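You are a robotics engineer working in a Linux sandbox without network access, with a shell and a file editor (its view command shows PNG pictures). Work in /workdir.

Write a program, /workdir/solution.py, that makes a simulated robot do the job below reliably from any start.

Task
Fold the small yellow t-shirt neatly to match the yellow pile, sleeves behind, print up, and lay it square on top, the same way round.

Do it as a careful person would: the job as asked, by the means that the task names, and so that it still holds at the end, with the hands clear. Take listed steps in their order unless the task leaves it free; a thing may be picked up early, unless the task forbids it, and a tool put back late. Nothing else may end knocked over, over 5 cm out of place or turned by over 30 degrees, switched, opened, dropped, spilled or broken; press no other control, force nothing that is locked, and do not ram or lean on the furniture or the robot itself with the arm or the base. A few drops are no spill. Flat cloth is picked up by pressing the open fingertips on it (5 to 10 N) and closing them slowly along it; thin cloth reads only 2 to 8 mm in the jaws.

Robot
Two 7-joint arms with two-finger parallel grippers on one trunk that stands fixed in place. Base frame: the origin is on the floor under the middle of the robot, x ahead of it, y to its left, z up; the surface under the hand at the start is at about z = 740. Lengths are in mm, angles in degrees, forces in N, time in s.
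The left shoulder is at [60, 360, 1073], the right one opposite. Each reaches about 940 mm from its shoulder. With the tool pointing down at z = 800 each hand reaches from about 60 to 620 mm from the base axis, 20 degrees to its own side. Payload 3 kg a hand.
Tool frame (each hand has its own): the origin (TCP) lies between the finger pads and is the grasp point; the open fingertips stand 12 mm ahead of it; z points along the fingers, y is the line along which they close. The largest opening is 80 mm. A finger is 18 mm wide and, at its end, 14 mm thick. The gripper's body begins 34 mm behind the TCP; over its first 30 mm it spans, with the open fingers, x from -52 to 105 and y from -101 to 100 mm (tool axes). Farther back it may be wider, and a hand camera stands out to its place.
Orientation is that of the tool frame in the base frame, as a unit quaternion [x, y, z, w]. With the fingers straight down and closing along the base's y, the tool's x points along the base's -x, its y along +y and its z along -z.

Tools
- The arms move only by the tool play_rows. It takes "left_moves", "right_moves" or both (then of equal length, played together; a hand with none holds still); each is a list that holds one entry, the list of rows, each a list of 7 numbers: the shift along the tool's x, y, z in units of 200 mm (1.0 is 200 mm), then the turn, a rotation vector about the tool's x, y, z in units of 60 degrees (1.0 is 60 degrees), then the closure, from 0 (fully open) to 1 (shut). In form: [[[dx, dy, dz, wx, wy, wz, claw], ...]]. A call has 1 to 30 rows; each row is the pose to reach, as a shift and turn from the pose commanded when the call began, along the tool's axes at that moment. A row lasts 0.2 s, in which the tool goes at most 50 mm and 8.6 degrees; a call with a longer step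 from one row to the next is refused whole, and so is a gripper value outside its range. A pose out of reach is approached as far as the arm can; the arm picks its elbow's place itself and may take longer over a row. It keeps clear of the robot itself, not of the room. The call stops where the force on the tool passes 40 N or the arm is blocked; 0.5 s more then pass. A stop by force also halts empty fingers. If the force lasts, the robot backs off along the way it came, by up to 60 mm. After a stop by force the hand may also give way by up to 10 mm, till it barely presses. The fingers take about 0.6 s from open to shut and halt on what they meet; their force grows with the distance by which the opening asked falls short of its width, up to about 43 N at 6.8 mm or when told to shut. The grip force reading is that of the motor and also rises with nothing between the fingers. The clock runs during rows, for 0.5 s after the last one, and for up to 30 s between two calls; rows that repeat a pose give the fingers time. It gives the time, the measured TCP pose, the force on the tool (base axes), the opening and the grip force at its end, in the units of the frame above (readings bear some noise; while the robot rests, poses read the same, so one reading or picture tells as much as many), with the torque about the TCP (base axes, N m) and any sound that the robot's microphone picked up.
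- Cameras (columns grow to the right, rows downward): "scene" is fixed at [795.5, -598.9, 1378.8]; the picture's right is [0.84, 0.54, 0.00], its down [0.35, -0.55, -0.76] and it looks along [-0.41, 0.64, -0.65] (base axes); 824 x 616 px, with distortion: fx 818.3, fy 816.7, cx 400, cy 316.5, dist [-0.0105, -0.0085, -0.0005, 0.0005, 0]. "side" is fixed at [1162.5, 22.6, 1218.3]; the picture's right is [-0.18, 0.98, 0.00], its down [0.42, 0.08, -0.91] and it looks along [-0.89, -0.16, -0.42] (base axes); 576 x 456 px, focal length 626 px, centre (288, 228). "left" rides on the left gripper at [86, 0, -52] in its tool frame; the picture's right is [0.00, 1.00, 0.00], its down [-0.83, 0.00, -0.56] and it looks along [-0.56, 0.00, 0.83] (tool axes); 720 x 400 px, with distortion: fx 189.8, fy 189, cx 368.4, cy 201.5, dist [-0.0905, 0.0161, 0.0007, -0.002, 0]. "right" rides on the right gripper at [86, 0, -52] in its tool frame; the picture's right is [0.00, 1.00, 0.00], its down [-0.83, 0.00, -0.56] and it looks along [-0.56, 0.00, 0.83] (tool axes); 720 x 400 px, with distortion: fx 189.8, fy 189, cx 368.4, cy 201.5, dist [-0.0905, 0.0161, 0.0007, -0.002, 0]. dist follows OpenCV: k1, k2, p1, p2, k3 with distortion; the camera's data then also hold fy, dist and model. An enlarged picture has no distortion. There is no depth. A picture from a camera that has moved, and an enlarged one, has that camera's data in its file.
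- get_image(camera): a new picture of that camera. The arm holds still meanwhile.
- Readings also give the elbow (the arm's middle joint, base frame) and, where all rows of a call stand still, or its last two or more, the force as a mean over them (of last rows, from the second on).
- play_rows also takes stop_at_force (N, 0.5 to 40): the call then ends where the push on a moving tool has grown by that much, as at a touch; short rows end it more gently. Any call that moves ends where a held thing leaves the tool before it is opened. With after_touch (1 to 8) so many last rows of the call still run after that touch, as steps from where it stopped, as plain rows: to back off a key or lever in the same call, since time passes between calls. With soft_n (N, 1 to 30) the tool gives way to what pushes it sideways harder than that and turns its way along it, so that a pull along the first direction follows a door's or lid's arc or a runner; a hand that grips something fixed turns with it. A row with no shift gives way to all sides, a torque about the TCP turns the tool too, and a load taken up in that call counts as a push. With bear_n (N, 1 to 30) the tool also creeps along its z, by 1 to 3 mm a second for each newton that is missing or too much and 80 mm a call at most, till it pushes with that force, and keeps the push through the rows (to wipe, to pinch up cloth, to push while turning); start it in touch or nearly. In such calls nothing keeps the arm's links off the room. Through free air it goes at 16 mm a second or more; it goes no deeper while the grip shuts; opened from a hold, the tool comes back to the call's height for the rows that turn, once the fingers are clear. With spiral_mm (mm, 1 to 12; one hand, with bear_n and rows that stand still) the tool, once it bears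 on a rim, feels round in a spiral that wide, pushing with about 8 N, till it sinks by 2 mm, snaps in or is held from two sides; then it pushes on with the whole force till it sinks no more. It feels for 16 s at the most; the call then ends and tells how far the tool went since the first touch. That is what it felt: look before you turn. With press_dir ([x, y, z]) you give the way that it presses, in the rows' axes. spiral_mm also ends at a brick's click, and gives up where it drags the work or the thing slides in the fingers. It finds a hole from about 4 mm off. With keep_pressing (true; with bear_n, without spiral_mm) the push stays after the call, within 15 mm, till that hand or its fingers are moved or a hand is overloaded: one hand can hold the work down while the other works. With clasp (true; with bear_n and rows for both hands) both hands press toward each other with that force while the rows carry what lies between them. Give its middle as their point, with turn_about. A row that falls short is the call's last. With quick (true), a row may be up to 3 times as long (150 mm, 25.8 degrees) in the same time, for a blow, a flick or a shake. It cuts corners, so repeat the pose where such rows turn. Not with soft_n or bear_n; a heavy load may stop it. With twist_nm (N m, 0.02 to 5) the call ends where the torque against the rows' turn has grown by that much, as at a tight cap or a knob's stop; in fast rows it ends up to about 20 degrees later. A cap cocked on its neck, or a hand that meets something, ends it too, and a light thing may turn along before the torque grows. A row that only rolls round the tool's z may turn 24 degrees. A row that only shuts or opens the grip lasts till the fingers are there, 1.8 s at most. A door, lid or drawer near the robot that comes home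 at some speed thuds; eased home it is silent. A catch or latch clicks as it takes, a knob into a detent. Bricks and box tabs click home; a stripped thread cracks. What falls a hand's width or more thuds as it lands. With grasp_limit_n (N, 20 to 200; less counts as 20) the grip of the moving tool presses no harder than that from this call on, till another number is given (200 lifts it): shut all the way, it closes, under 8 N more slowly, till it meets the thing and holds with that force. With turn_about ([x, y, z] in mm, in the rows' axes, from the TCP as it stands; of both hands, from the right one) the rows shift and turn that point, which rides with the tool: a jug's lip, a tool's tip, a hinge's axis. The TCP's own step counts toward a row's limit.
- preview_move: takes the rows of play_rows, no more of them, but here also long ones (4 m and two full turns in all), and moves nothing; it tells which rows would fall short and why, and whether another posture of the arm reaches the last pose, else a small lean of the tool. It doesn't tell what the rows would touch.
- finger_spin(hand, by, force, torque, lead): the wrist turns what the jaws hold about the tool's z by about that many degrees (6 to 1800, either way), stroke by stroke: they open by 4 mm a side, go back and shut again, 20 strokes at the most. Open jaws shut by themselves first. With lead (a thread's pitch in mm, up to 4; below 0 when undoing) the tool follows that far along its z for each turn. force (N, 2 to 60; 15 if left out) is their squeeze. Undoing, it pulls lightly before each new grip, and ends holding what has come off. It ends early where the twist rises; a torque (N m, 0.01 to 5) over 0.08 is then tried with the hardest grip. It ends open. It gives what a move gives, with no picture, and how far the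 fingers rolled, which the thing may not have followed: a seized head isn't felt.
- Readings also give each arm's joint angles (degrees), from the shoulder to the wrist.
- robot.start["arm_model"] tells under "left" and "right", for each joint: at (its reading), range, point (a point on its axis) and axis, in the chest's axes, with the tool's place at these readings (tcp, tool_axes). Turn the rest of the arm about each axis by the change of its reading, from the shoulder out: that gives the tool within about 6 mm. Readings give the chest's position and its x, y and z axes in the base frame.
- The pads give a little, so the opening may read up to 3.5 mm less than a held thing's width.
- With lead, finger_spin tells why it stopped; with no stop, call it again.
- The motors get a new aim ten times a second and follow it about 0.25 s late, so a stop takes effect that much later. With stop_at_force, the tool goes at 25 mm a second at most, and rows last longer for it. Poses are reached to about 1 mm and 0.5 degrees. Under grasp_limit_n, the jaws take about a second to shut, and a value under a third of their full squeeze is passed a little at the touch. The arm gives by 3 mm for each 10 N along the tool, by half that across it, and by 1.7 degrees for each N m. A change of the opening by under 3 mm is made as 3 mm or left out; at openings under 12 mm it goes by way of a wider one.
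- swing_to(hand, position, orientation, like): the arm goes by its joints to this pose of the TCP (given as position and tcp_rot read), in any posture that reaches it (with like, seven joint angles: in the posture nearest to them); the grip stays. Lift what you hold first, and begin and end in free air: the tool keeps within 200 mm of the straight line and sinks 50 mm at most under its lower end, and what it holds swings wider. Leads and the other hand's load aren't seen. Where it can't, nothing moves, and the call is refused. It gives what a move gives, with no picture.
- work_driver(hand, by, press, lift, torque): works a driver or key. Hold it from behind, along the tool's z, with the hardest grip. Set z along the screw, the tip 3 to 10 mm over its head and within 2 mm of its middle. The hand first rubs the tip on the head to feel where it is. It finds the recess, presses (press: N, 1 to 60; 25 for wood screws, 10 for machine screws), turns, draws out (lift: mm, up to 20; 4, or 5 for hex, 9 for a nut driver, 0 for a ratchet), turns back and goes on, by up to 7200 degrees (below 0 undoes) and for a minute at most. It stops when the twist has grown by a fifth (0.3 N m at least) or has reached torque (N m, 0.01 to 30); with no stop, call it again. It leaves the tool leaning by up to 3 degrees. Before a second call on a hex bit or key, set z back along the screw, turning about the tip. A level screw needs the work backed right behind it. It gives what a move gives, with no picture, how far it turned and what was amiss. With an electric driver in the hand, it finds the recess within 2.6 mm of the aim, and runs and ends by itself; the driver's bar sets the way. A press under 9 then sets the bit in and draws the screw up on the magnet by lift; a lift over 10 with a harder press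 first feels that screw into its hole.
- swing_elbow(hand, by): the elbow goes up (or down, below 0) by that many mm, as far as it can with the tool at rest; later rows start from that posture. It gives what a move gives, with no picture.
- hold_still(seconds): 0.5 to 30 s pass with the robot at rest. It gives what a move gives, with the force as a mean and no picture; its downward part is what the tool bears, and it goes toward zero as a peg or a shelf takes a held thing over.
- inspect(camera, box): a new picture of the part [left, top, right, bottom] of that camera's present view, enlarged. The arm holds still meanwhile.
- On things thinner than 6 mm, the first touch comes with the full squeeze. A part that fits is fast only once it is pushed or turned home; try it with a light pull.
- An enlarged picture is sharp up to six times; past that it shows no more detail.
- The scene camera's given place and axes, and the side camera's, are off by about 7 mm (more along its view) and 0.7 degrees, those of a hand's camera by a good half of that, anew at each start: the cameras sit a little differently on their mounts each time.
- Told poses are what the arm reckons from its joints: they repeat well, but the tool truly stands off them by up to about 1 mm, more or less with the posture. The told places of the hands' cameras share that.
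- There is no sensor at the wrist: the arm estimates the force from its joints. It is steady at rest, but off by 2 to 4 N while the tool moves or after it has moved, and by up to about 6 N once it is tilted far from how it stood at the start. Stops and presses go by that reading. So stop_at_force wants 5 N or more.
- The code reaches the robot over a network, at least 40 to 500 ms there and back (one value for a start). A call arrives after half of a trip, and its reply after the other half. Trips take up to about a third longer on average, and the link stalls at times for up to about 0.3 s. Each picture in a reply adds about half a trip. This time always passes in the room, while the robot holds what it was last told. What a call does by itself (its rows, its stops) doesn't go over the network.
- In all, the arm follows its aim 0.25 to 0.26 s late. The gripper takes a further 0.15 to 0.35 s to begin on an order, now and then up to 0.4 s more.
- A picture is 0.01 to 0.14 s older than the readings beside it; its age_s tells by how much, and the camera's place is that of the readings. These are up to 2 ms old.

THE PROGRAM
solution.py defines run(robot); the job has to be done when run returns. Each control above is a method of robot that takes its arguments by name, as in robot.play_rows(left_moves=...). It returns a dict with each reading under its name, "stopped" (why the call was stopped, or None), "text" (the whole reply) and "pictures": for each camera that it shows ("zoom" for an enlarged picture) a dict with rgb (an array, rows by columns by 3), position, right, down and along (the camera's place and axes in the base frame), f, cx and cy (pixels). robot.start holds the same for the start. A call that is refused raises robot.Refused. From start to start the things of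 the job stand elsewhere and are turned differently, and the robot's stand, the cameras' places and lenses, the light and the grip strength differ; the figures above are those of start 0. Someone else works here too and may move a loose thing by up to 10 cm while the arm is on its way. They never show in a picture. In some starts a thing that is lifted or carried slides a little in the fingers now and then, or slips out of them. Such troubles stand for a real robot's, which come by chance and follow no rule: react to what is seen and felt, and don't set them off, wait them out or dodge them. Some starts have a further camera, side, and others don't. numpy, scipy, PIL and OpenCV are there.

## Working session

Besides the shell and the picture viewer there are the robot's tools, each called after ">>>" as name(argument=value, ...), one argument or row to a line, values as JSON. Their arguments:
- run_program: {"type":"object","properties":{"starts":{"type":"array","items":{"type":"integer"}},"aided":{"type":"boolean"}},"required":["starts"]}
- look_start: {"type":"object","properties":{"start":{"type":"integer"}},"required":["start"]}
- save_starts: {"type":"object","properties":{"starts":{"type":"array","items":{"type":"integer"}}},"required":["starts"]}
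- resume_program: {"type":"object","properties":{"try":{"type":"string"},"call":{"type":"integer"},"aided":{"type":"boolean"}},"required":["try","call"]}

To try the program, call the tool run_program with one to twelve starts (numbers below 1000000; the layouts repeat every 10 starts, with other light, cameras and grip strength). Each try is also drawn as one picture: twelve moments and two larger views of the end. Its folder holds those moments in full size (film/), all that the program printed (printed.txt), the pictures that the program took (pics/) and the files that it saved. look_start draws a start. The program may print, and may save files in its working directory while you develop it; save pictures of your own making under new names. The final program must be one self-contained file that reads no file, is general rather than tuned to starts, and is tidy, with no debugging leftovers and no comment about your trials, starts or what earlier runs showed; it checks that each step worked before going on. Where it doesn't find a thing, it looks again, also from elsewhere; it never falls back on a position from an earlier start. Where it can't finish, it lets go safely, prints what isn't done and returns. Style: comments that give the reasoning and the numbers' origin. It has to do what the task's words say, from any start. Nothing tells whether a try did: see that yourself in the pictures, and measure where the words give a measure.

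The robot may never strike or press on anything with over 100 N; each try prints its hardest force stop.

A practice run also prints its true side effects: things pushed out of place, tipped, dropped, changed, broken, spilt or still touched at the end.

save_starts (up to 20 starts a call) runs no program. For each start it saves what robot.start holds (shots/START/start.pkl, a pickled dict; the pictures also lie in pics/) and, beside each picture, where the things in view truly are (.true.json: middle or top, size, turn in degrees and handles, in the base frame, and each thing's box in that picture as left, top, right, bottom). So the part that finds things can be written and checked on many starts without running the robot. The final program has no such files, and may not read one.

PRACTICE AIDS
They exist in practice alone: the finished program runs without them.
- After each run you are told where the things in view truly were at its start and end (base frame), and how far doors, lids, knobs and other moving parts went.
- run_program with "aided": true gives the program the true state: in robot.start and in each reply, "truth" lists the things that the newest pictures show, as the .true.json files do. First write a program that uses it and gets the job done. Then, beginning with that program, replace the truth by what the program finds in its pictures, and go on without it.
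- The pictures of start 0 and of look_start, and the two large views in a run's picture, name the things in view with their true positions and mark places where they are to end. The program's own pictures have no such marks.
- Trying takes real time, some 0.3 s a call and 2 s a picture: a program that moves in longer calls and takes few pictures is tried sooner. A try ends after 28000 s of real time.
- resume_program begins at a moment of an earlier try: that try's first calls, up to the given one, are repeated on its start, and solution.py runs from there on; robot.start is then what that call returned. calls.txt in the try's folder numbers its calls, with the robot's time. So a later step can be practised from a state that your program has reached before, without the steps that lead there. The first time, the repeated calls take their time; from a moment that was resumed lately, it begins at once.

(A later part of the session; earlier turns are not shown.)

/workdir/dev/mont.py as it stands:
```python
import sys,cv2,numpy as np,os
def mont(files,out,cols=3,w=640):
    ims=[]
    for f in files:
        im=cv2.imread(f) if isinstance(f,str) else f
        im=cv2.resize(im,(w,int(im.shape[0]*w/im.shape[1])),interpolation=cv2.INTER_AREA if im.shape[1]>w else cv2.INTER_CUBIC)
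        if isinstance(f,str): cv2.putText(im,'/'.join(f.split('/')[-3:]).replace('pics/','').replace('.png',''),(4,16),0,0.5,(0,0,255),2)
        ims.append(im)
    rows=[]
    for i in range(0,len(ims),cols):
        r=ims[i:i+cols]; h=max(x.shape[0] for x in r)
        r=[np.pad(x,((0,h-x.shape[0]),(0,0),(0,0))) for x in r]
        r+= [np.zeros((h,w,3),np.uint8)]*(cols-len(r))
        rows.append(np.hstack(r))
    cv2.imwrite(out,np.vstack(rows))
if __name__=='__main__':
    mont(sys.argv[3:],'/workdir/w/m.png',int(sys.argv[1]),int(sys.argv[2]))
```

View /workdir/w/m.png

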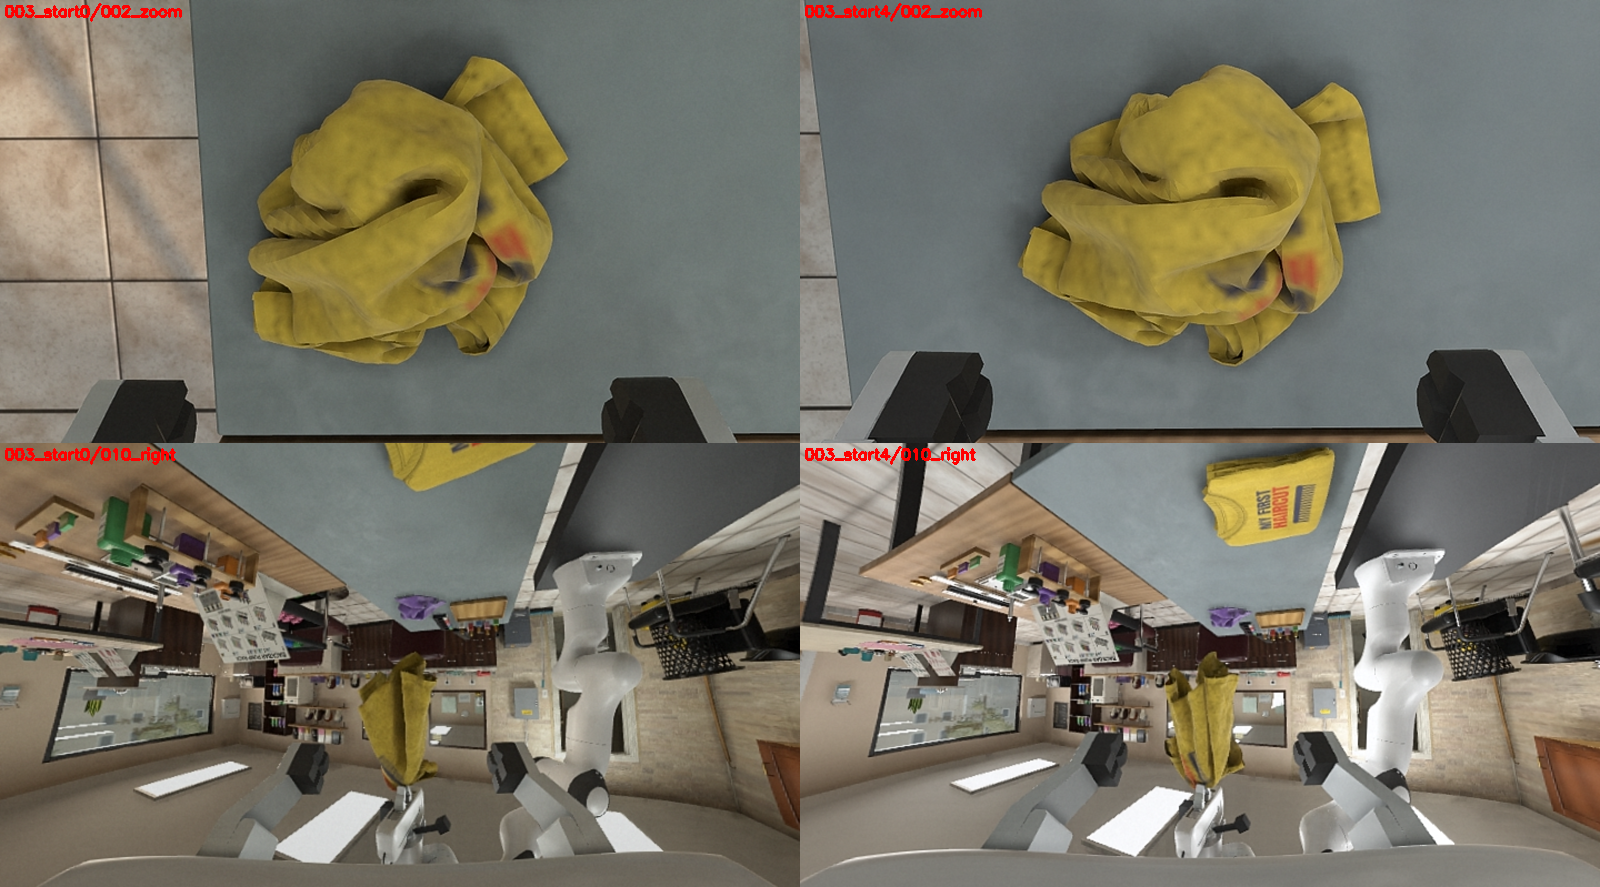

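```bash
cd /workdir; cat > dev/lib1.py <<'EOF'
import numpy as np, cv2, time
from scipy.spatial.transform import Rotation as Rot
from scipy import ndimage as ndi
np.set_printoptions(precision=1, suppress=True, linewidth=200)
_LOG = open('log.txt', 'w')
def log(*a): print(*a, file=_LOG, flush=True)

HANDS = ('left', 'right')
OTHER = dict(left='right', right='left')
SHOULDER = dict(left=np.array([60., 360, 1073]), right=np.array([60., -360, 1073]))
DOWN = np.diag([-1.0, 1.0, -1.0])
TABLE = 740.0
CAM_AT = np.array([86., 0, -52]); CAM_AXES = np.array([[0, 1, 0], [-.826, 0, -.563], [-.563, 0, .826]])
def Rz(a): return Rot.from_euler('z', a, degrees=True).as_matrix()
def Ry(a): return Rot.from_euler('y', a, degrees=True).as_matrix()
def Rx(a): return Rot.from_euler('x', a, degrees=True).as_matrix()
def unit(v): v = np.asarray(v, float); return v / (np.linalg.norm(v) + 1e-9)
def heading(v): return float(np.degrees(np.arctan2(v[1], v[0])))
def along(a): return np.array([np.cos(np.radians(a)), np.sin(np.radians(a))])
def perp(v): return np.array([-v[1], v[0]])
def wrap(a): return (a + 180) % 360 - 180
def at(xy, h): return np.array([xy[0], xy[1], TABLE + h])
def ori(yaw=0, pitch=0, roll=0):
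    """yaw about z; pitch>0 tilts the fingers forward (+x before yaw); roll>0 tilts them to +y."""
    return Rz(yaw) @ Ry(-pitch) @ Rx(roll) @ DOWN
def slack(h, p, R):
    d = np.asarray(p) - 207 * R[:, 2] - SHOULDER[h]; a = d @ R[:, 2]
    return 719 - np.hypot(a, np.sqrt(max(d @ d - a * a, 0)) - 88)
def lean_to_reach(h, p, R, margin=12, most=50):
    """Lean the tool away from the shoulder just as far as the reach needs."""
    out = unit((np.asarray(p) - SHOULDER[h])[:2]); axis = np.array([out[1], -out[0], 0])
    for a in range(0, most + 1, 2):
        Q = Rot.from_rotvec(np.radians(a) * axis).as_matrix() @ R
        if slack(h, p, Q) >= margin: break
    return Q

class Bot:
    """A pose is (position, (yaw, pitch, roll), claw)."""
    def __init__(s, robot):
        s.r = robot; s.last = robot.start; s.p = {}; s.R = {}; s.claw = {}; s.e = {}; s.n = 0
        for h in HANDS:
            s.sync(h); w = s.last[h + '_width']
            s.claw[h] = 1.0 if w < 20 else float(np.clip(1 - w / 80, 0, 1))
            y, p, r = Rot.from_matrix(s.R[h] @ DOWN).as_euler('ZYX', degrees=True)
            phi = heading(s.p[h] - SHOULDER[h]); q7 = s.last[h + '_joint angles'][6]
            guess = phi + (q7 if h == 'left' else -q7)
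            s.e[h] = np.array([guess + wrap(y - guess), -p, r])
    def sync(s, h):
        s.p[h] = np.array(s.last[h + '_position'], float)
        s.R[h] = Rot.from_quat(s.last[h + '_tcp_rot']).as_matrix()
    def rows(s, h, path):
        return [[float(v) for v in (*(s.R[h].T @ (p - s.p[h]) / 200), *(Rot.from_matrix(s.R[h].T @ R).as_rotvec(degrees=True) / 60), np.clip(c, 0, 1))] for p, R, c, e in path]
    def play(s, paths, **kw):
        n = len(next(iter(paths.values())))
        for i in range(0, n, 30):
            t = time.time(); t1 = s.last['t']
            s.last = s.r.play_rows(**{h + '_moves': [s.rows(h, pa[i:i + 30])] for h, pa in paths.items()}, **kw)
            off = False
            for h, pa in paths.items():
                s.p[h], s.R[h], s.claw[h], s.e[h] = pa[i:i + 30][-1]
                miss = np.linalg.norm(s.last[h + '_position'] - s.p[h])
                if s.last['stopped'] or 'bear_n' in kw or miss > 9:
                    if 'bear_n' not in kw: log('  SHORT', h, s.p[h], s.last['text'].split('\n')[:2]); off = True
                    s.sync(h)
            log('t=%.1f (+%.1f, %d rows) real %.0f' % (s.last['t'], s.last['t'] - t1, min(30, n - i), time.time() - t), s.last['stopped'] or '',
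                *[f"{h[0].upper()} {np.round(s.last[h + '_position'], 1)} w{s.last[h + '_width']} F{np.array(s.last[h + '_wrist_force'])}" for h in paths])
            if off: return False
        return True
    def move(s, step=48, turn=8, hold=0, n=None, kw={}, lean=True, **goals):
        """goals: hand=(p,euler,claw) or a list of those (waypoints); None keeps."""
        goals = {h: g if isinstance(g, list) else [g] for h, g in goals.items()}
        cur = {h: (s.p[h], s.e[h], s.claw[h]) for h in goals}
        paths = {h: [] for h in goals}
        K = len(next(iter(goals.values())))
        for k in range(K):
            nxt = {}; m = 1; st = step[k] if isinstance(step, list) else step; nk = n[k] if isinstance(n, list) else n
            for h, g in goals.items():
                g = tuple(g[k]) + (None,) * (3 - len(g[k]))
                p, e, c = (c if v is None else v for v, c in zip(g, cur[h]))
                e = np.array((*np.atleast_1d(e), 0, 0)[:3], float)
                nxt[h] = (np.array(p, float), e, c)
                m = max(m, np.linalg.norm(nxt[h][0] - cur[h][0]) / st, np.linalg.norm(e - cur[h][1]) / turn)
            m = max(nk or 0, int(np.ceil(m)))
            for h in goals:
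                for i in range(1, m + 1):
                    p, e, c = (a + i / m * (b - a) for a, b in zip(cur[h], nxt[h]))
                    paths[h].append((p, lean_to_reach(h, p, ori(*e)) if lean else ori(*e), c, e))
                cur[h] = nxt[h]
        for h in goals: paths[h] += [paths[h][-1]] * hold
        # split the rows that turn too far
        out = {h: [] for h in goals}; prev = {h: (s.p[h], s.R[h], s.claw[h], s.e[h]) for h in goals}
        lim = 25 if kw.get('quick') else 8.4
        for i in range(len(paths[h])):
            w = {h: Rot.from_matrix(prev[h][1].T @ paths[h][i][1]).as_rotvec() for h in goals}
            m = max(1, int(np.ceil(max(np.degrees(np.linalg.norm(v)) for v in w.values()) / lim)))
            for h in goals:
                a, b = prev[h], paths[h][i]
                out[h] += [(a[0] + j / m * (b[0] - a[0]), a[1] @ Rot.from_rotvec(j / m * w[h]).as_matrix(), a[2] + j / m * (b[2] - a[2]), b[3]) for j in range(1, m + 1)]
                prev[h] = b
        return s.play(out, **kw)
    def yaw_for(s, h, xy, yaw, sym=180):
        """The equivalent yaw, within the last joint's range, nearest to the present one."""
        phi = heading(np.asarray(xy)[:2] - SHOULDER[h][:2]); lo, hi = (-190, 100) if h == 'left' else (-100, 190)
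        c = [y for y in yaw + sym * np.arange(-4, 5) if lo <= y - phi <= hi]
        return min(c, key=lambda y: abs(y - s.e[h][0]) + 0.5 * abs(y - phi))
    def zoom(s, h, pts):
        d = (np.asarray(pts, float) - s.p[h] - s.R[h] @ CAM_AT) @ s.R[h] @ CAM_AXES.T
        u = d[:, :2] / np.maximum(d[:, 2:], 30); r2 = np.minimum((u * u).sum(1, keepdims=True), 6)
        u = np.array([368, 201]) + 190 * u * (1 - .09 * r2 + .016 * r2 * r2)
        lo, hi = np.clip(u.min(0), 0, [680, 360]), np.clip(u.max(0), 40, [720, 400])
        r = s.r.inspect(camera=h, box=[int(v) for v in (*lo, *hi)])
        s.T = None
        for th in r.get('truth', []) or []:
            if 'small' in th['name']: s.T = th; log('   truth', th['own_corners'], th['neck'], 'open', th['lies_open'], 'top', th['top_z'])
        return r['pictures']['zoom']
    def save(s, name, rgb):
        s.n += 1; cv2.imwrite('v%02d_%s.jpg' % (s.n, name), np.ascontiguousarray(rgb[..., ::-1]))

def project(p, X):
    d = np.asarray(X, float) - p['position']; z = d @ p['along']; zz = np.maximum(z, 1e-3)
    x = d @ p['right'] / zz; y = d @ p['down'] / zz; ok = z > 1
    if p.get('dist') is not None:
        k1, k2, p1, p2, k3 = p['dist']; r2 = x * x + y * y; ok = ok & (r2 < 6); g = 1 + r2 * (k1 + r2 * (k2 + r2 * k3))
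        x, y = x * g + 2 * p1 * x * y + p2 * (r2 + 2 * x * x), y * g + p1 * (r2 + 2 * y * y) + 2 * p2 * x * y
    return np.where(ok[..., None], np.stack([p['f'] * x + p['cx'], p.get('fy', p['f']) * y + p['cy']], -1), -1e4)
class Top:
    """A picture laid on a level plane; rows run along -x, columns along -y."""
    def __init__(s, pic, centre, half=400, h=3, mm=1.5):
        s.mm = mm; s.o = np.asarray(centre, float)[:2] + half; n = int(2 * half / mm)
        s.XY = s.xy(np.stack(np.mgrid[:n, :n], -1))
        uv = project(pic, np.dstack([s.XY, np.full((n, n), TABLE + h)])).astype(np.float32)
        s.rgb = cv2.remap(pic['rgb'], uv[..., 0] - .5, uv[..., 1] - .5, cv2.INTER_LINEAR)
        s.draw = s.rgb.copy()
    def xy(s, rc): return s.o - s.mm * np.asarray(rc)
    def px(s, xy): return tuple(int(round(v)) for v in ((s.o - np.asarray(xy)[:2]) / s.mm)[::-1])
    def mark(s, xy, col=(255, 0, 255), r=3): cv2.circle(s.draw, s.px(xy), r, col, -1)
    def line(s, a, b, col=(255, 0, 255)): cv2.line(s.draw, s.px(a), s.px(b), col, 1)
    def yellow(s):
        r, g, b = np.moveaxis(cv2.GaussianBlur(s.rgb, (0, 0), .8).astype(float), -1, 0); t = r + g + b + 20
        return ((np.minimum(r, g) - b) / t > .19) | (((r - g) / t > .2) & (g > b))
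    def shirt(s, pile):
        m = s.yellow(); d = s.XY - pile[0]; u = along(pile[1])
        m &= ~((abs(d @ u) < 135) & (abs(d @ perp(u)) < 112))
        m = ndi.binary_opening(m, iterations=1)
        lab, n = ndi.label(m); m = lab == 1 + np.argmax(np.bincount(lab.ravel())[1:])
        return ndi.binary_fill_holes(m)
    def truth(s, T):
        if T:
            for c, col in zip(T['own_corners'] + [T['neck']], [(255, 0, 0)] * 2 + [(0, 0, 255)] * 2 + [(0, 255, 0)]): s.mark(c, col)

def view(b, h, xy, half=300, height=330, yaw=None, **others):
    yaw = b.e[h][0] if yaw is None else yaw
    R = ori(yaw, -25); p = at(np.asarray(xy)[:2] - 30 * along(yaw), height) - R @ CAM_AT
    b.move(**{h: (p, (yaw, -25), 0)}, **others)
    return snap(b, h, xy, half)
def snap(b, h, xy, half=300):
    pic = b.zoom(h, [at(np.asarray(xy)[:2] + half * along(a), 0) for a in range(0, 360, 30)])
    t = Top(pic, xy, half + 50); t.truth(b.T); return t
def far_tip(top, mask, origin, inset=22):
    P = top.XY[mask]; d = np.linalg.norm(P - origin[:2], axis=1); tip = P[np.argmax(d)]
    inward = unit(P[np.linalg.norm(P - tip, axis=1) < 45].mean(0) - tip)
    return tip, inward
def pinch(b, spots, force=7, rows=5, opening=70):
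    """spots: hand -> (xy, yaw)."""
    c = 1 - opening / 80
    b.move(step=[48, 30], **{h: [(at(xy, 75), yaw, c), (at(xy, 24),)] for h, (xy, yaw) in spots.items()})
    for h, (xy, yaw) in spots.items():
        b.move(n=[4, rows], kw=dict(bear_n=force), **{h: [(at(xy, 19),), (at(xy + [0.6, 0], 19), None, 1)]})
def pile_of(robot):
    t = max((t for t in robot.start['truth'] if 'folded' in t['name']), key=lambda t: t['centre'][2])
    return np.array(t['centre'][:2]), t['yaw'] + 90
EOF
cat > dev/e3.py <<'EOF'
def run(robot):
    b = Bot(robot); T = [t for t in robot.start['truth'] if 'small' in t['name']][0]; c = np.array(T['centre'][:2]); pile = pile_of(robot)
    y0 = pile[0][1] + 171
    P = lambda x, y, h: np.array([x, y + y0, TABLE + h])
    b.move(step=[48, 30], right=[(at(c, 150), 0, 0.3), (at(c, 75),)], left=[(P(560, 330, 330), 0)] * 2)
    b.move(right=(None, None, 1))
    b.move(right=[(at(c, 450),), (P(620, 170, 450),), (P(620, 150, 370),), (P(620, -220, 80),)], left=[(P(560, 480, 400), 0)] * 3 + [(P(600, 200, 330), (0, -25))])
    t = snap(b, 'left', P(620, 50, 0)); tip, inw = far_tip(t, t.shirt(pile), b.p['right']); t.line(tip, tip + 40 * inw); b.save('tail1', t.draw)
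    g = tip + 22 * inw
    pinch(b, dict(left=(g, b.yaw_for('left', g, heading(inw)))))
    b.move(right=[(None, None, 0), (P(560, -330, 330), (0, -25))], n=[4, 1], left=[(at(g, 60),), (P(620, 100, 350),)])
    b.move(left=[(P(600, -30, 620), 0), (P(600, -90, 560),), (P(600, 330, 200),)], right=[(P(500, -480, 330),)] * 2 + [(P(600, -100, 330),)])
    t = snap(b, 'right', P(620, 50, 0)); tip, inw = far_tip(t, t.shirt(pile), b.p['left']); t.line(tip, tip + 40 * inw); b.save('tail2', t.draw)
    g = tip + 22 * inw
    pinch(b, dict(right=(g, b.yaw_for('right', g, heading(inw)))))
    b.move(left=(P(650, 330, 400), 0), right=(P(650, -70, 400), 0))
    for d in (440, 470, 490, 510, 530, 550, 570):
        b.move(left=(P(650, 130 + d / 2, 400),), right=(P(650, 130 - d / 2, 400),))
        f = (b.last['right_wrist_force'][1] - b.last['left_wrist_force'][1]) / 2
        log('span', d, f)
        if f > 4: break
    robot.get_image(camera='scene'); robot.get_image(camera='side')
    b.move(left=[(P(700, 130 + d / 2 - 5, 330),), (P(330, 200 + d / 2 - 5, 25),)], right=[(P(700, 130 - d / 2 + 5, 330),), (P(330, 200 - d / 2 + 5, 25),)])
    b.move(left=(None, None, .3), right=(None, None, .3))
    b.move(left=(b.p['left'] + [0, 0, 100],), right=(b.p['right'] + [0, 0, 100],))
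    t = view(b, 'left', P(500, 180, 0), 350, 400, right=(P(400, -330, 300),)); b.save('diag', t.draw)
EOF
cat dev/lib1.py dev/e3.py > solution.py
```

```text
(no output)
```

>>> run_program(
  starts=[0,10,7,17,9,19],
  aided=true,
)

```text
start 0: the program ran to its end; ended at 67 s after 22 calls; force stops 0; side effects: none; picture: runs/004_start0/film.png
truly, at the start (base frame, mm): small yellow t-shirt middle [663.0, -218.0, 770.0], its own corners (two of the hem, then the upper outer ends) [[629.0, -236.0, 747.0], [657.0, -237.0, 741.0], [725.0, -300.0, 741.0], [628.0, -120.0, 741.0]], the middle of its top edge [704.0, -190.0, 741.0], 21% lying open; folded yellow t-shirt middle [382.0, -171.0, 771.0], turned -86.0 degrees; folded yellow t-shirt middle [394.0, -165.0, 750.0], turned -88.0 degrees
truly, at the end (base frame, mm): small yellow t-shirt middle [420.0, 213.0, 747.0], its own corners (two of the hem, then the upper outer ends) [[491.0, 167.0, 742.0], [332.0, -34.0, 742.0], [603.0, 88.0, 749.0], [318.0, 464.0, 748.0]], the middle of its top edge [531.0, 336.0, 742.0], 62% lying open; folded yellow t-shirt middle [383.0, -175.0, 771.0], turned -85.0 degrees; folded yellow t-shirt middle [395.0, -168.0, 750.0], turned -88.0 degrees; purple towel middle [644.0, 477.0, 761.0], its own corners [[746.0, 555.0, 746.0], [662.0, 473.0, 742.0], [704.0, 386.0, 743.0], [509.0, 494.0, 743.0]], 29% lying open

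start 10: the program ran to its end; ended at 70 s after 21 calls; force stops 0; side effects: none; picture: runs/004_start10/film.png
truly, at the start (base frame, mm): small yellow t-shirt middle [663.0, -218.0, 770.0], its own corners (two of the hem, then the upper outer ends) [[629.0, -236.0, 747.0], [657.0, -236.0, 741.0], [725.0, -300.0, 741.0], [628.0, -120.0, 741.0]], the middle of its top edge [704.0, -190.0, 741.0], 21% lying open; folded yellow t-shirt middle [382.0, -171.0, 771.0], turned -86.0 degrees; folded yellow t-shirt middle [394.0, -165.0, 750.0], turned -88.0 degrees; black bottle pump middle [952.0, -71.0, 816.0], turned 0.0 degrees; black bottle pump middle [952.0, -146.0, 816.0], turned 0.0 degrees
truly, at the end (base frame, mm): small yellow t-shirt middle [401.0, 132.0, 748.0], its own corners (two of the hem, then the upper outer ends) [[497.0, 119.0, 742.0], [323.0, -14.0, 742.0], [577.0, 9.0, 749.0], [326.0, 378.0, 751.0]], the middle of its top edge [498.0, 251.0, 742.0], 55% lying open; folded yellow t-shirt middle [382.0, -171.0, 771.0], turned -86.0 degrees; folded yellow t-shirt middle [394.0, -165.0, 750.0], turned -88.0 degrees; purple towel middle [644.0, 478.0, 761.0], its own corners [[745.0, 556.0, 746.0], [662.0, 473.0, 742.0], [703.0, 387.0, 743.0], [509.0, 494.0, 743.0]], 29% lying open

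start 7: the program ran to its end; ended at 59 s after 21 calls; force stops 0; side effects: none; picture: runs/004_start7/film.png
truly, at the start (base frame, mm): small yellow t-shirt middle [659.0, -272.0, 770.0], its own corners (two of the hem, then the upper outer ends) [[629.0, -295.0, 747.0], [656.0, -291.0, 741.0], [735.0, -342.0, 741.0], [609.0, -181.0, 741.0]], the middle of its top edge [695.0, -237.0, 741.0], 21% lying open; folded yellow t-shirt middle [375.0, -236.0, 771.0], turned -91.0 degrees; folded yellow t-shirt middle [385.0, -234.0, 750.0], turned -93.0 degrees; purple towel middle [644.0, 378.0, 761.0], its own corners [[745.0, 456.0, 746.0], [662.0, 373.0, 742.0], [704.0, 287.0, 743.0], [509.0, 394.0, 743.0]], 29% lying open
truly, at the end (base frame, mm): small yellow t-shirt middle [405.0, 106.0, 747.0], its own corners (two of the hem, then the upper outer ends) [[493.0, 66.0, 742.0], [329.0, -94.0, 742.0], [589.0, -3.0, 750.0], [346.0, 352.0, 741.0]], the middle of its top edge [509.0, 233.0, 742.0], 59% lying open; folded yellow t-shirt middle [375.0, -236.0, 771.0], turned -91.0 degrees; folded yellow t-shirt middle [385.0, -234.0, 750.0], turned -93.0 degrees; purple towel middle [644.0, 378.0, 761.0], its own corners [[745.0, 456.0, 746.0], [662.0, 373.0, 742.0], [704.0, 287.0, 743.0], [509.0, 394.0, 743.0]], 29% lying open

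start 17: the program ran to its end; ended at 60 s after 21 calls; force stops 0; side effects: none; picture: runs/004_start17/film.png
truly, at the start (base frame, mm): small yellow t-shirt middle [659.0, -272.0, 770.0], its own corners (two of the hem, then the upper outer ends) [[629.0, -295.0, 747.0], [656.0, -291.0, 741.0], [734.0, -342.0, 741.0], [609.0, -181.0, 741.0]], the middle of its top edge [695.0, -237.0, 741.0], 21% lying open; folded yellow t-shirt middle [375.0, -236.0, 771.0], turned -91.0 degrees; folded yellow t-shirt middle [385.0, -234.0, 750.0], turned -93.0 degrees
truly, at the end (base frame, mm): small yellow t-shirt middle [401.0, 151.0, 748.0], its own corners (two of the hem, then the upper outer ends) [[485.0, 99.0, 742.0], [325.0, -71.0, 742.0], [551.0, 13.0, 750.0], [308.0, 363.0, 748.0]], the middle of its top edge [513.0, 267.0, 742.0], 55% lying open; folded yellow t-shirt middle [375.0, -236.0, 771.0], turned -91.0 degrees; folded yellow t-shirt middle [385.0, -234.0, 750.0], turned -93.0 degrees; purple towel middle [644.0, 377.0, 761.0], its own corners [[746.0, 455.0, 746.0], [662.0, 373.0, 742.0], [704.0, 286.0, 743.0], [509.0, 394.0, 743.0]], 29% lying open

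start 9: the program ran to its end; ended at 63 s after 20 calls; force stops 0; side effects: none; picture: runs/004_start9/film.png
truly, at the start (base frame, mm): small yellow t-shirt middle [644.0, -107.0, 771.0], its own corners (two of the hem, then the upper outer ends) [[610.0, -125.0, 747.0], [637.0, -126.0, 741.0], [705.0, -190.0, 741.0], [611.0, -8.0, 741.0]], the middle of its top edge [685.0, -79.0, 741.0], 21% lying open; folded yellow t-shirt middle [383.0, -195.0, 771.0], turned -87.0 degrees; folded yellow t-shirt middle [394.0, -189.0, 750.0], turned -90.0 degrees
truly, at the end (base frame, mm): small yellow t-shirt middle [373.0, 124.0, 748.0], its own corners (two of the hem, then the upper outer ends) [[495.0, 117.0, 743.0], [345.0, -101.0, 762.0], [496.0, -33.0, 749.0], [359.0, 378.0, 755.0]], the middle of its top edge [471.0, 217.0, 744.0], 52% lying open; folded yellow t-shirt middle [383.0, -195.0, 771.0], turned -87.0 degrees; folded yellow t-shirt middle [394.0, -189.0, 750.0], turned -90.0 degrees; purple towel middle [644.0, 477.0, 761.0], its own corners [[746.0, 555.0, 746.0], [662.0, 473.0, 742.0], [704.0, 386.0, 743.0], [509.0, 494.0, 743.0]], 29% lying open

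start 19: the program ran to its end; ended at 70 s after 23 calls; force stops 0; side effects: none; picture: runs/004_start19/film.png
truly, at the start (base frame, mm): small yellow t-shirt middle [644.0, -107.0, 771.0], its own corners (two of the hem, then the upper outer ends) [[610.0, -125.0, 747.0], [637.0, -126.0, 741.0], [705.0, -190.0, 741.0], [611.0, -8.0, 741.0]], the middle of its top edge [685.0, -79.0, 741.0], 21% lying open; folded yellow t-shirt middle [383.0, -195.0, 771.0], turned -87.0 degrees; folded yellow t-shirt middle [394.0, -189.0, 750.0], turned -90.0 degrees
truly, at the end (base frame, mm): small yellow t-shirt middle [412.0, 140.0, 746.0], its own corners (two of the hem, then the upper outer ends) [[479.0, 109.0, 742.0], [299.0, -70.0, 743.0], [610.0, 37.0, 749.0], [335.0, 372.0, 755.0]], the middle of its top edge [520.0, 279.0, 742.0], 62% lying open; folded yellow t-shirt middle [387.0, -208.0, 771.0], turned -84.0 degrees; folded yellow t-shirt middle [400.0, -200.0, 750.0], turned -87.0 degrees; purple towel middle [644.0, 477.0, 761.0], its own corners [[746.0, 555.0, 746.0], [662.0, 473.0, 742.0], [704.0, 386.0, 743.0], [509.0, 494.0, 743.0]], 29% lying open
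```

```bash
cd /workdir/runs; ls 004_start0; cat 004_start0/log.txt | cut -c1-190; grep span 004_start*/log.txt | awk '{print $1,$2,$3}' | tr '\n' ';' | sed 's/\/log.txt:span//g; s/004_start//g'; python3 ../dev/mont.py 3 520 004_start{0,7,19}/v0*.jpg
```

```text
calls.txt
film
film.png
log.txt
pics
printed.txt
solution.py
v01_tail1.jpg
v02_tail2.jpg
v03_diag.jpg
t=2.5 (+2.5, 9 rows) real 5  R [ 663.2 -218.3  814.7] w56.0 F[0.8 0.1 1.2] L [ 559.3  330.  1070.4] w80.0 F[-1.8 -0.7  0.5]
t=8.1 (+5.6, 1 rows) real 34  R [ 662.9 -218.4  814.9] w7.5 F[0.9 0.7 0.4]
t=14.6 (+6.5, 29 rows) real 44  R [ 619.8 -221.3  819.5] w7.5 F[ 0.1  1.1 -0.1] L [ 599.8  199.6 1069.9] w80.0 F[-1.5 -1.3 -0.4]
   truth [[606.0, -54.0, 742.0], [627.0, -89.0, 742.0], [655.0, -141.0, 741.0], [526.0, 1.0, 744.0]] [655.0, -48.0, 742.0] open 0.27 top 832.0
t=17.4 (+2.8, 10 rows) real 25  L [541.  -12.3 764. ] w69.9 F[-0.4 -3.2  0.1]
t=25.9 (+8.5, 9 rows) real 70  L [541.8 -12.9 754.5] w4.9 F[ 0.5 -3.2  6.8]
t=28.7 (+2.8, 11 rows) real 23  R [ 560.4 -330.  1069.4] w80.0 F[-0.6  1.   0.2] L [ 619.7   99.  1087.7] w4.9 F[ 0.5 -0.8 -1.2]
t=33.9 (+5.2, 23 rows) real 33  L [599.6 329.4 939.7] w4.9 F[-0.6 -2.7 -0.5] R [ 599.4 -100.  1070.2] w80.0 F[-1.2 -0.6 -0.4]
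   truth [[592.0, 189.0, 743.0], [597.0, -71.0, 745.0], [631.0, 37.0, 741.0], [583.0, 332.0, 933.0]] [596.0, 245.0, 746.0] open 0.35 top 941.0
t=37.2 (+3.3, 12 rows) real 21  R [621.6 -46.9 763.9] w69.9 F[ 0.7  0.8 -0.1]
t=50.2 (+13.0, 9 rows) real 75  R [622.3 -46.5 754.1] w5.2 F[-1.6 -1.   7.1]
t=52.6 (+2.4, 9 rows) real 19  L [ 649.9  327.8 1139.3] w4.9 F[-1.4 -1.8 -2.3] R [ 650.   -72.1 1137.1] w5.2 F[-0.3  1.1 -1. ]
t=53.6 (+1.0, 1 rows) real 7  L [ 650.2  348.4 1138.9] w4.9 F[-1.  -1.9 -0.9] R [ 650.   -91.4 1136.5] w5.2 F[ 0.5  2.  -1.3]
span 440 1.95
t=54.4 (+0.8, 1 rows) real 7  L [ 649.9  362.6 1139.6] w4.9 F[-0.6 -3.4 -0.9] R [ 649.5 -105.8 1136.7] w5.2 F[-0.1  3.1 -0.5]
span 470 3.25
t=55.3 (+0.9, 1 rows) real 7  L [ 650.1  372.6 1139.4] w5.2 F[-0.9 -4.5 -0.5] R [ 649.7 -115.5 1135.8] w5.5 F[-0.2  5.1 -1.1]
span 490 4.8
t=58.9 (+3.6, 13 rows) real 27  L [329.2 440.8 765.2] w4.1 F[-0.7 -4.9  0.1] R [331.  -40.3 762.8] w5.5 F[0.5 2.  0.3]
t=60.5 (+1.6, 1 rows) real 14  L [329.7 441.3 765. ] w55.7 F[-0.5 -2.1 -0.6] R [329.1 -39.9 762.2] w56.0 F[0.  0.1 0.4]
t=64.6 (+4.1, 3 rows) real 30  L [330.4 440.3 865.2] w55.7 F[ 0.1 -2.5 -0.4] R [329.9 -40.8 861.6] w56.0 F[ 0.7  1.  -3.2]
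t=67.0 (+2.4, 8 rows) real 3  L [ 525.6  178.2 1054.3] w79.5 F[-0.5 -0.3  0.1] R [ 398.9 -330.2 1036.2] w56.0 F[-0.1  0.8 -1.2]
   truth [[491.0, 167.0, 742.0], [332.0, -34.0, 742.0], [603.0, 88.0, 749.0], [318.0, 464.0, 748.0]] [531.0, 336.0, 742.0] open 0.62 top 772.0
0 440 1.95;0 470 3.25;0 490 4.8;10 440 3.7;10 470 6.3;17 440 3.0;17 470 6.5;19 440 0.6;19 470 1.9500000000000002;19 490 3.4000000000000004;19 510 4.949999999999999;7 440 1.3;7 470 4.199999999999999;9 440 6.65;
```

View /workdir/w/m.png

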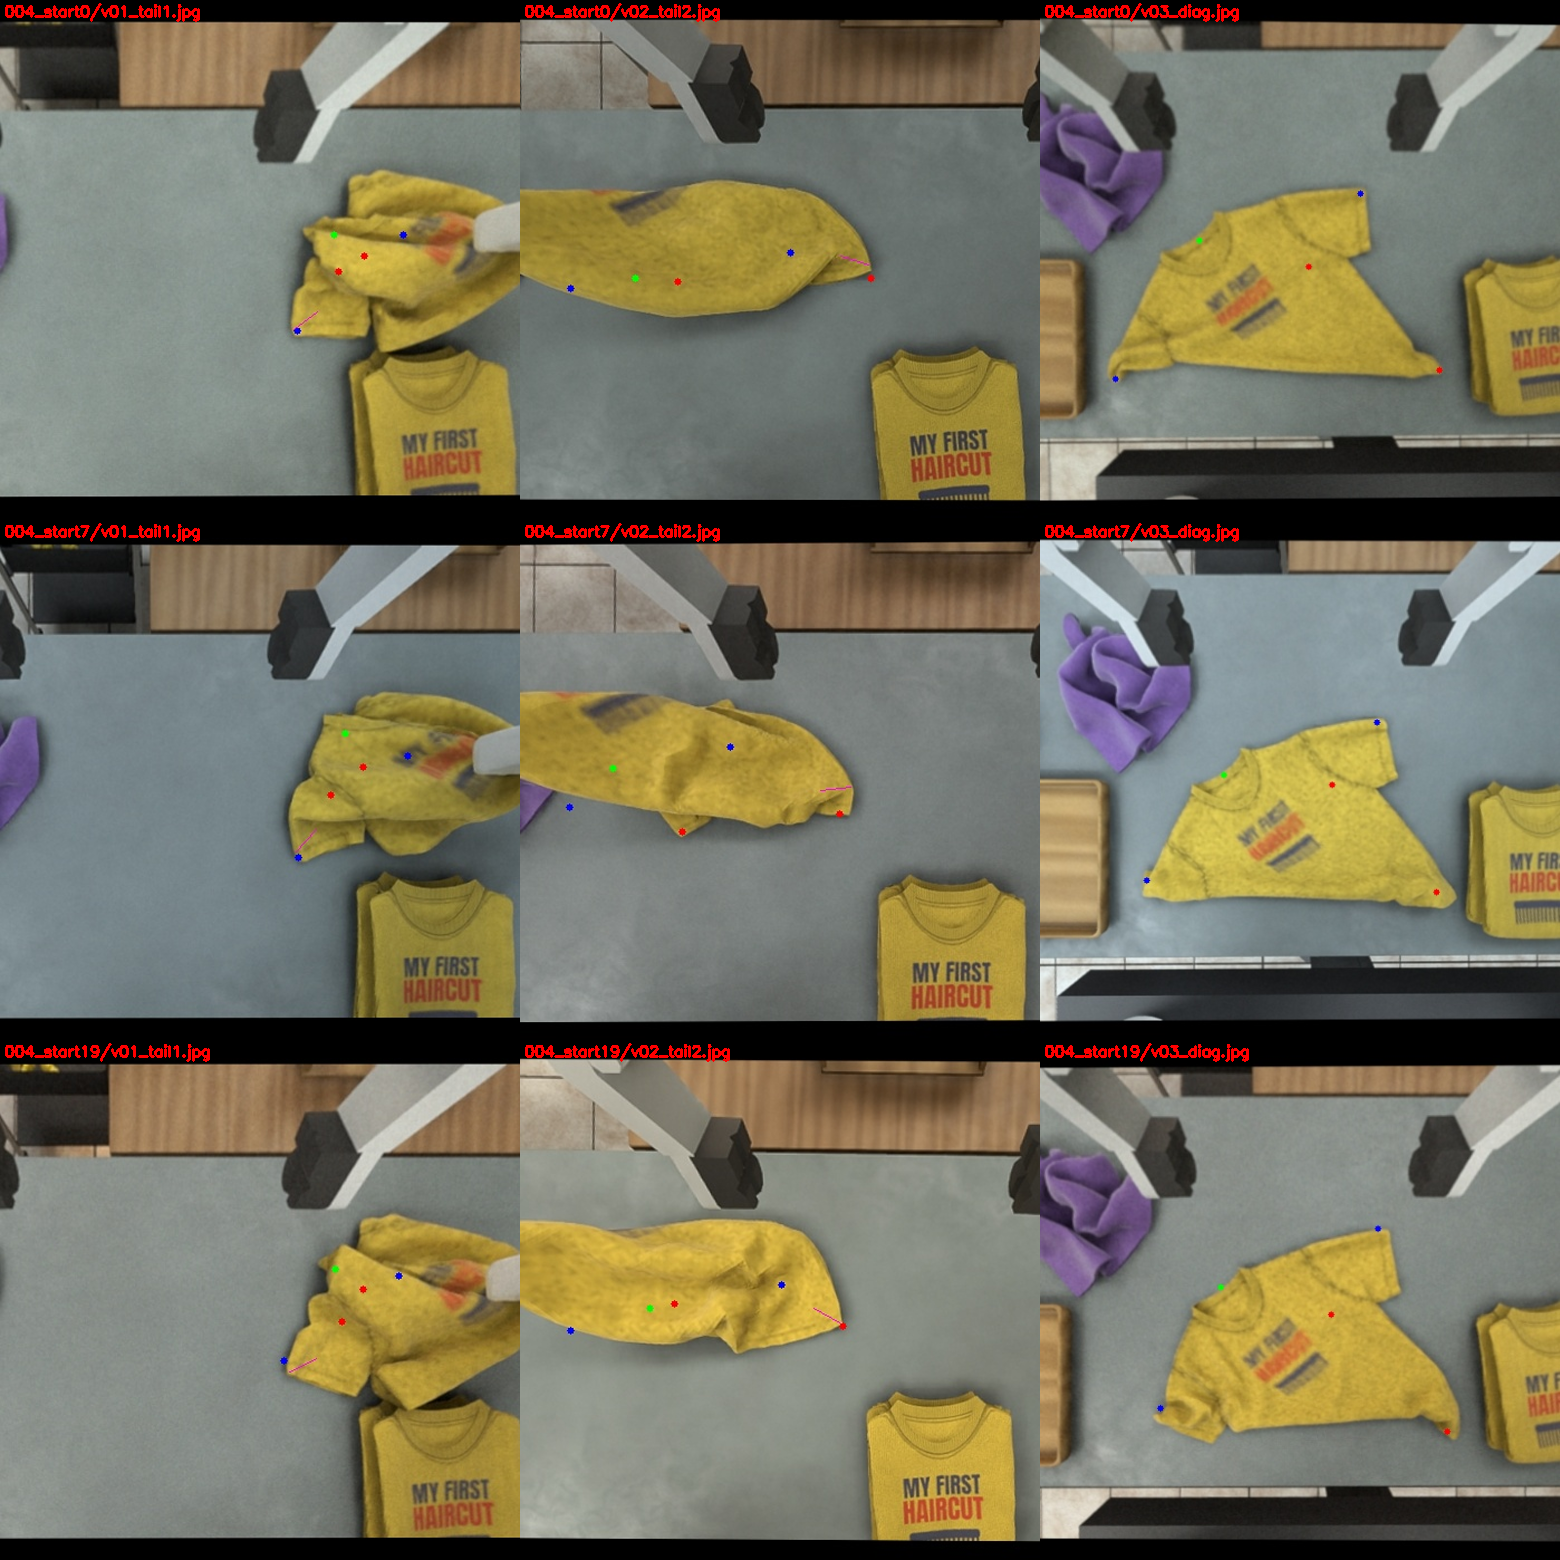

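```bash
cd /workdir; cat > dev/e4.py <<'EOF'
def run(robot):
    b = Bot(robot)
    t = snap(b, 'left', (500, 150), 350); T = b.T; C = np.array(T['own_corners'])[:, :2]; N = np.array(T['neck'][:2])
    yc = 165 if C[3][1] > 400 else 75
    m = t.yellow(); sp = {}
    for h, tip in (('right', C[2]), ('left', C[3])):
        P = t.XY[m]; inw = unit(P[np.linalg.norm(P - tip, axis=1) < 45].mean(0) - tip); g = tip + 24 * inw
        sp[h] = (g, b.yaw_for(h, g, heading(inw)))
    log(sp)
    b.move(**{h: (at(g, 150), y, 1 - 55 / 80) for h, (g, y) in sp.items()})
    b.move(step=30, **{h: (at(g, 20),) for h, (g, y) in sp.items()})
    b.move(n=2, **{h: (at(g, 13.5),) for h, (g, y) in sp.items()})
    b.move(n=[4, 2], **{h: [(at(g + [1, 0], 13), None, 1), (at(g + [2, 0], 13),)] for h, (g, y) in sp.items()})
    Y = {h: b.yaw_for(h, (600, yc), 90) for h in HANDS}; log(Y)
    S = dict(left=1, right=-1)
    b.move(**{h: [(at(g, 250),), (at((620, yc + S[h] * 210), 470), Y[h])] for h, (g, y) in sp.items()})
    for d in (440, 460, 480, 500):
        b.move(**{h: (at((620, yc + S[h] * d / 2), 470),) for h in HANDS})
        f = (b.last['right_wrist_force'][1] - b.last['left_wrist_force'][1]) / 2
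        log('span', d, f)
        if f > 3: break
    robot.get_image(camera='scene'); robot.get_image(camera='side')
    d -= 10
    b.move(step=40, **{h: [(at((770, yc + S[h] * d / 2), 430),), (at((330, yc + S[h] * d / 2), 25),), (at((385, yc + S[h] * (d / 2 - 12)), 22),)] for h in HANDS})
    b.move(n=[3, 2], **{h: [(b.p[h] + [0, 0, 2], None, .4), (b.p[h] + [0, 0, 90],)] for h in HANDS})
    t = view(b, 'left', (520, yc), 300, 450, yaw=0, right=(at((400, -380), 300), 0)); b.save('flat', t.draw)
EOF
cat dev/lib1.py dev/e4.py > solution.py
```

```text
(no output)
```

>>> resume_program(
  try="004_start0",
  call=22,
  aided=true,
)

```text
start 0: the program ran to its end; ended at 97 s after 13 calls; force stops 0; side effects: none; picture: runs/005_start0/film.png
truly, at the start (base frame, mm): small yellow t-shirt middle [663.0, -218.0, 770.0], its own corners (two of the hem, then the upper outer ends) [[629.0, -236.0, 747.0], [657.0, -237.0, 741.0], [725.0, -300.0, 741.0], [628.0, -120.0, 741.0]], the middle of its top edge [704.0, -190.0, 741.0], 21% lying open; folded yellow t-shirt middle [382.0, -171.0, 771.0], turned -86.0 degrees; folded yellow t-shirt middle [394.0, -165.0, 750.0], turned -88.0 degrees
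truly, at the end (base frame, mm): small yellow t-shirt middle [424.0, 124.0, 748.0], its own corners (two of the hem, then the upper outer ends) [[597.0, 271.0, 750.0], [582.0, -27.0, 748.0], [376.0, -18.0, 769.0], [401.0, 351.0, 744.0]], the middle of its top edge [391.0, 127.0, 746.0], 62% lying open; folded yellow t-shirt middle [383.0, -175.0, 771.0], turned -85.0 degrees; folded yellow t-shirt middle [395.0, -168.0, 750.0], turned -88.0 degrees
```

>>> resume_program(
  try="004_start7",
  call=21,
  aided=true,
)

```text
start 7: the program ran to its end; ended at 90 s after 16 calls; force stops 1, the hardest at 40 N; side effects: none; picture: runs/006_start7/film.png
truly, at the start (base frame, mm): small yellow t-shirt middle [659.0, -272.0, 770.0], its own corners (two of the hem, then the upper outer ends) [[629.0, -295.0, 747.0], [656.0, -291.0, 741.0], [735.0, -342.0, 741.0], [609.0, -181.0, 741.0]], the middle of its top edge [695.0, -237.0, 741.0], 21% lying open; folded yellow t-shirt middle [375.0, -236.0, 771.0], turned -91.0 degrees; folded yellow t-shirt middle [385.0, -234.0, 750.0], turned -93.0 degrees; purple towel middle [644.0, 378.0, 761.0], its own corners [[745.0, 456.0, 746.0], [662.0, 373.0, 742.0], [704.0, 287.0, 743.0], [509.0, 394.0, 743.0]], 29% lying open
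truly, at the end (base frame, mm): small yellow t-shirt middle [405.0, 106.0, 747.0], its own corners (two of the hem, then the upper outer ends) [[493.0, 66.0, 742.0], [329.0, -94.0, 742.0], [589.0, -3.0, 749.0], [346.0, 352.0, 741.0]], the middle of its top edge [509.0, 233.0, 742.0], 60% lying open; folded yellow t-shirt middle [375.0, -236.0, 771.0], turned -90.0 degrees; folded yellow t-shirt middle [385.0, -234.0, 750.0], turned -93.0 degrees
```

```bash
cd /workdir/runs; ls -ld --time-style=+%T 00[5-9]*/* | grep -E 'log|film.png|solution'; cat 005*/log.txt | cut -c1-170;  python3 ../dev/mont.py 2 700 00[56]*/v0*.jpg 005*/pics/*[1-9]_s*.png
```

```text
-rw-r--r-- 1 agent agent 1517327 00:00:00 005_start0/film.png
-rw-r--r-- 1 agent agent    1591 14:53:31 005_start0/log.txt
-rw-r--r-- 1 agent agent   12057 14:43:16 005_start0/solution.py
-rw-r--r-- 1 agent agent 1393866 00:00:00 006_start7/film.png
-rw-r--r-- 1 agent agent    2831 15:02:57 006_start7/log.txt
-rw-r--r-- 1 agent agent   12057 14:55:42 006_start7/solution.py
   truth [[491.0, 167.0, 742.0], [332.0, -34.0, 742.0], [603.0, 88.0, 749.0], [318.0, 464.0, 748.0]] [531.0, 336.0, 742.0] open 0.62 top 772.0
{'right': (array([584.8, 103.6]), np.float64(-40.578869514734436)), 'left': (array([339.3, 452.9]), np.float64(-27.44333118696298))}
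t=70.7 (+3.5, 11 rows) real 3  R [584.4 104.3 889.8] w56.0 F[-0.4  0.1 -0.7] L [339.7 453.2 889.3] w54.5 F[-0.8 -0.8 -0.2]
t=73.5 (+2.8, 5 rows) real 7  R [584.4 103.9 759.7] w53.1 F[-0.9 -0.3 -0.4] L [340.8 452.  758.9] w54.5 F[-1.  -1.2 -0.4]
t=75.3 (+1.8, 2 rows) real 15  R [584.5 104.2 754.4] w55.1 F[0.6 0.4 2.2] L [340.3 452.3 754.7] w54.5 F[ 0.1 -2.2  8.4]
t=78.5 (+3.2, 6 rows) real 35  R [585.9 104.3 754.5] w3.8 F[-1.5 -1.2  4. ] L [341.2 451.6 754.8] w4.1 F[-3.5 -3.1 11.7]
{'left': np.int64(-90), 'right': np.int64(90)}
t=83.8 (+5.3, 22 rows) real 52  R [ 620.8  -45.4 1210.6] w3.8 F[-1.1  4.4 -1.5] L [ 621.   373.8 1210.2] w4.1 F[-1.  -5.8 -0.5]
t=84.6 (+0.8, 1 rows) real 6  L [ 621.5  382.3 1210.5] w4.1 F[-1.3 -9.  -0.5] R [ 619.8  -52.5 1210. ] w3.8 F[0.6 7.6 0.7]
span 440 8.3
t=90.2 (+5.6, 21 rows) real 56  L [385.6 367.3 761.5] w4.1 F[-0.6 -3.5  0.7] R [385.  -37.4 762.7] w3.8 F[ 0.5 -0.2  0.4]
t=93.4 (+3.2, 5 rows) real 24  L [386.1 367.7 850.8] w48.1 F[-0.5  0.   0.2] R [384.9 -37.2 851.8] w47.6 F[ 0.3  0.3 -1. ]
t=96.6 (+3.2, 12 rows) real 5  L [ 546.   164.9 1106.8] w80.0 F[-1.1 -1.8  0. ] R [ 399.9 -380.3 1040.2] w47.6 F[ 0.7 -0.4 -0.1]
   truth [[597.0, 271.0, 750.0], [582.0, -27.0, 748.0], [376.0, -18.0, 769.0], [401.0, 351.0, 744.0]] [391.0, 127.0, 746.0] open 0.62 top 776.0
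```

```bash
cd /workdir/runs; head -12 006*/log.txt | cut -c1-230
```

```text
   truth [[493.0, 66.0, 742.0], [329.0, -94.0, 742.0], [589.0, -3.0, 750.0], [346.0, 352.0, 741.0]] [509.0, 233.0, 742.0] open 0.59 top 779.0
{'right': (array([568.1,   8.8]), np.float64(-29.452296250819188)), 'left': (array([347., 328.]), np.float64(-87.66133684915685))}
t=63.7 (+4.8, 12 rows) real 4  R [570.4   7.7 890.5] w55.8 F[ 0.1 -0.1  0.6] L [346.5 327.2 890.3] w56.7 F[-1.1 -1.1 -0.3]
  SHORT right [568.1   8.8 760. ] ['t: 65.5', 'left_position: [346.6, 327.2, 809.9]']
  SHORT left [347. 328. 760.] ['t: 65.5', 'left_position: [346.6, 327.2, 809.9]']
t=65.5 (+1.8, 5 rows) real 3  R [570.6   8.  787.3] w55.8 F[0.1 0.  0.8] L [346.6 327.2 809.9] w56.7 F[-0.4 -0.6  1.5]
  SHORT right [568.1   8.8 753.5] ['t: 66.3', 'left_position: [346.4, 327.2, 809.9]']
  SHORT left [347.  328.  753.5] ['t: 66.3', 'left_position: [346.4, 327.2, 809.9]']
t=66.3 (+0.8, 2 rows) real 2  R [569.4   8.8 769.9] w55.8 F[0.2 0.7 1.1] L [346.4 327.2 809.9] w56.7 F[ 0.1 -0.6  1.2]
  SHORT right [570.1   8.8 753. ] ['t: 67.7', 'left_position: [346.5, 327.2, 809.9]']
  SHORT left [349. 328. 753.] ['t: 67.7', 'left_position: [346.5, 327.2, 809.9]']
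t=67.7 (+1.4, 6 rows) real 5  R [569.    8.4 765.4] w40.9 F[0.1 0.3 0.7] L [346.5 327.2 809.9] w41.8 F[ 0.2 -0.7  1.2]
```

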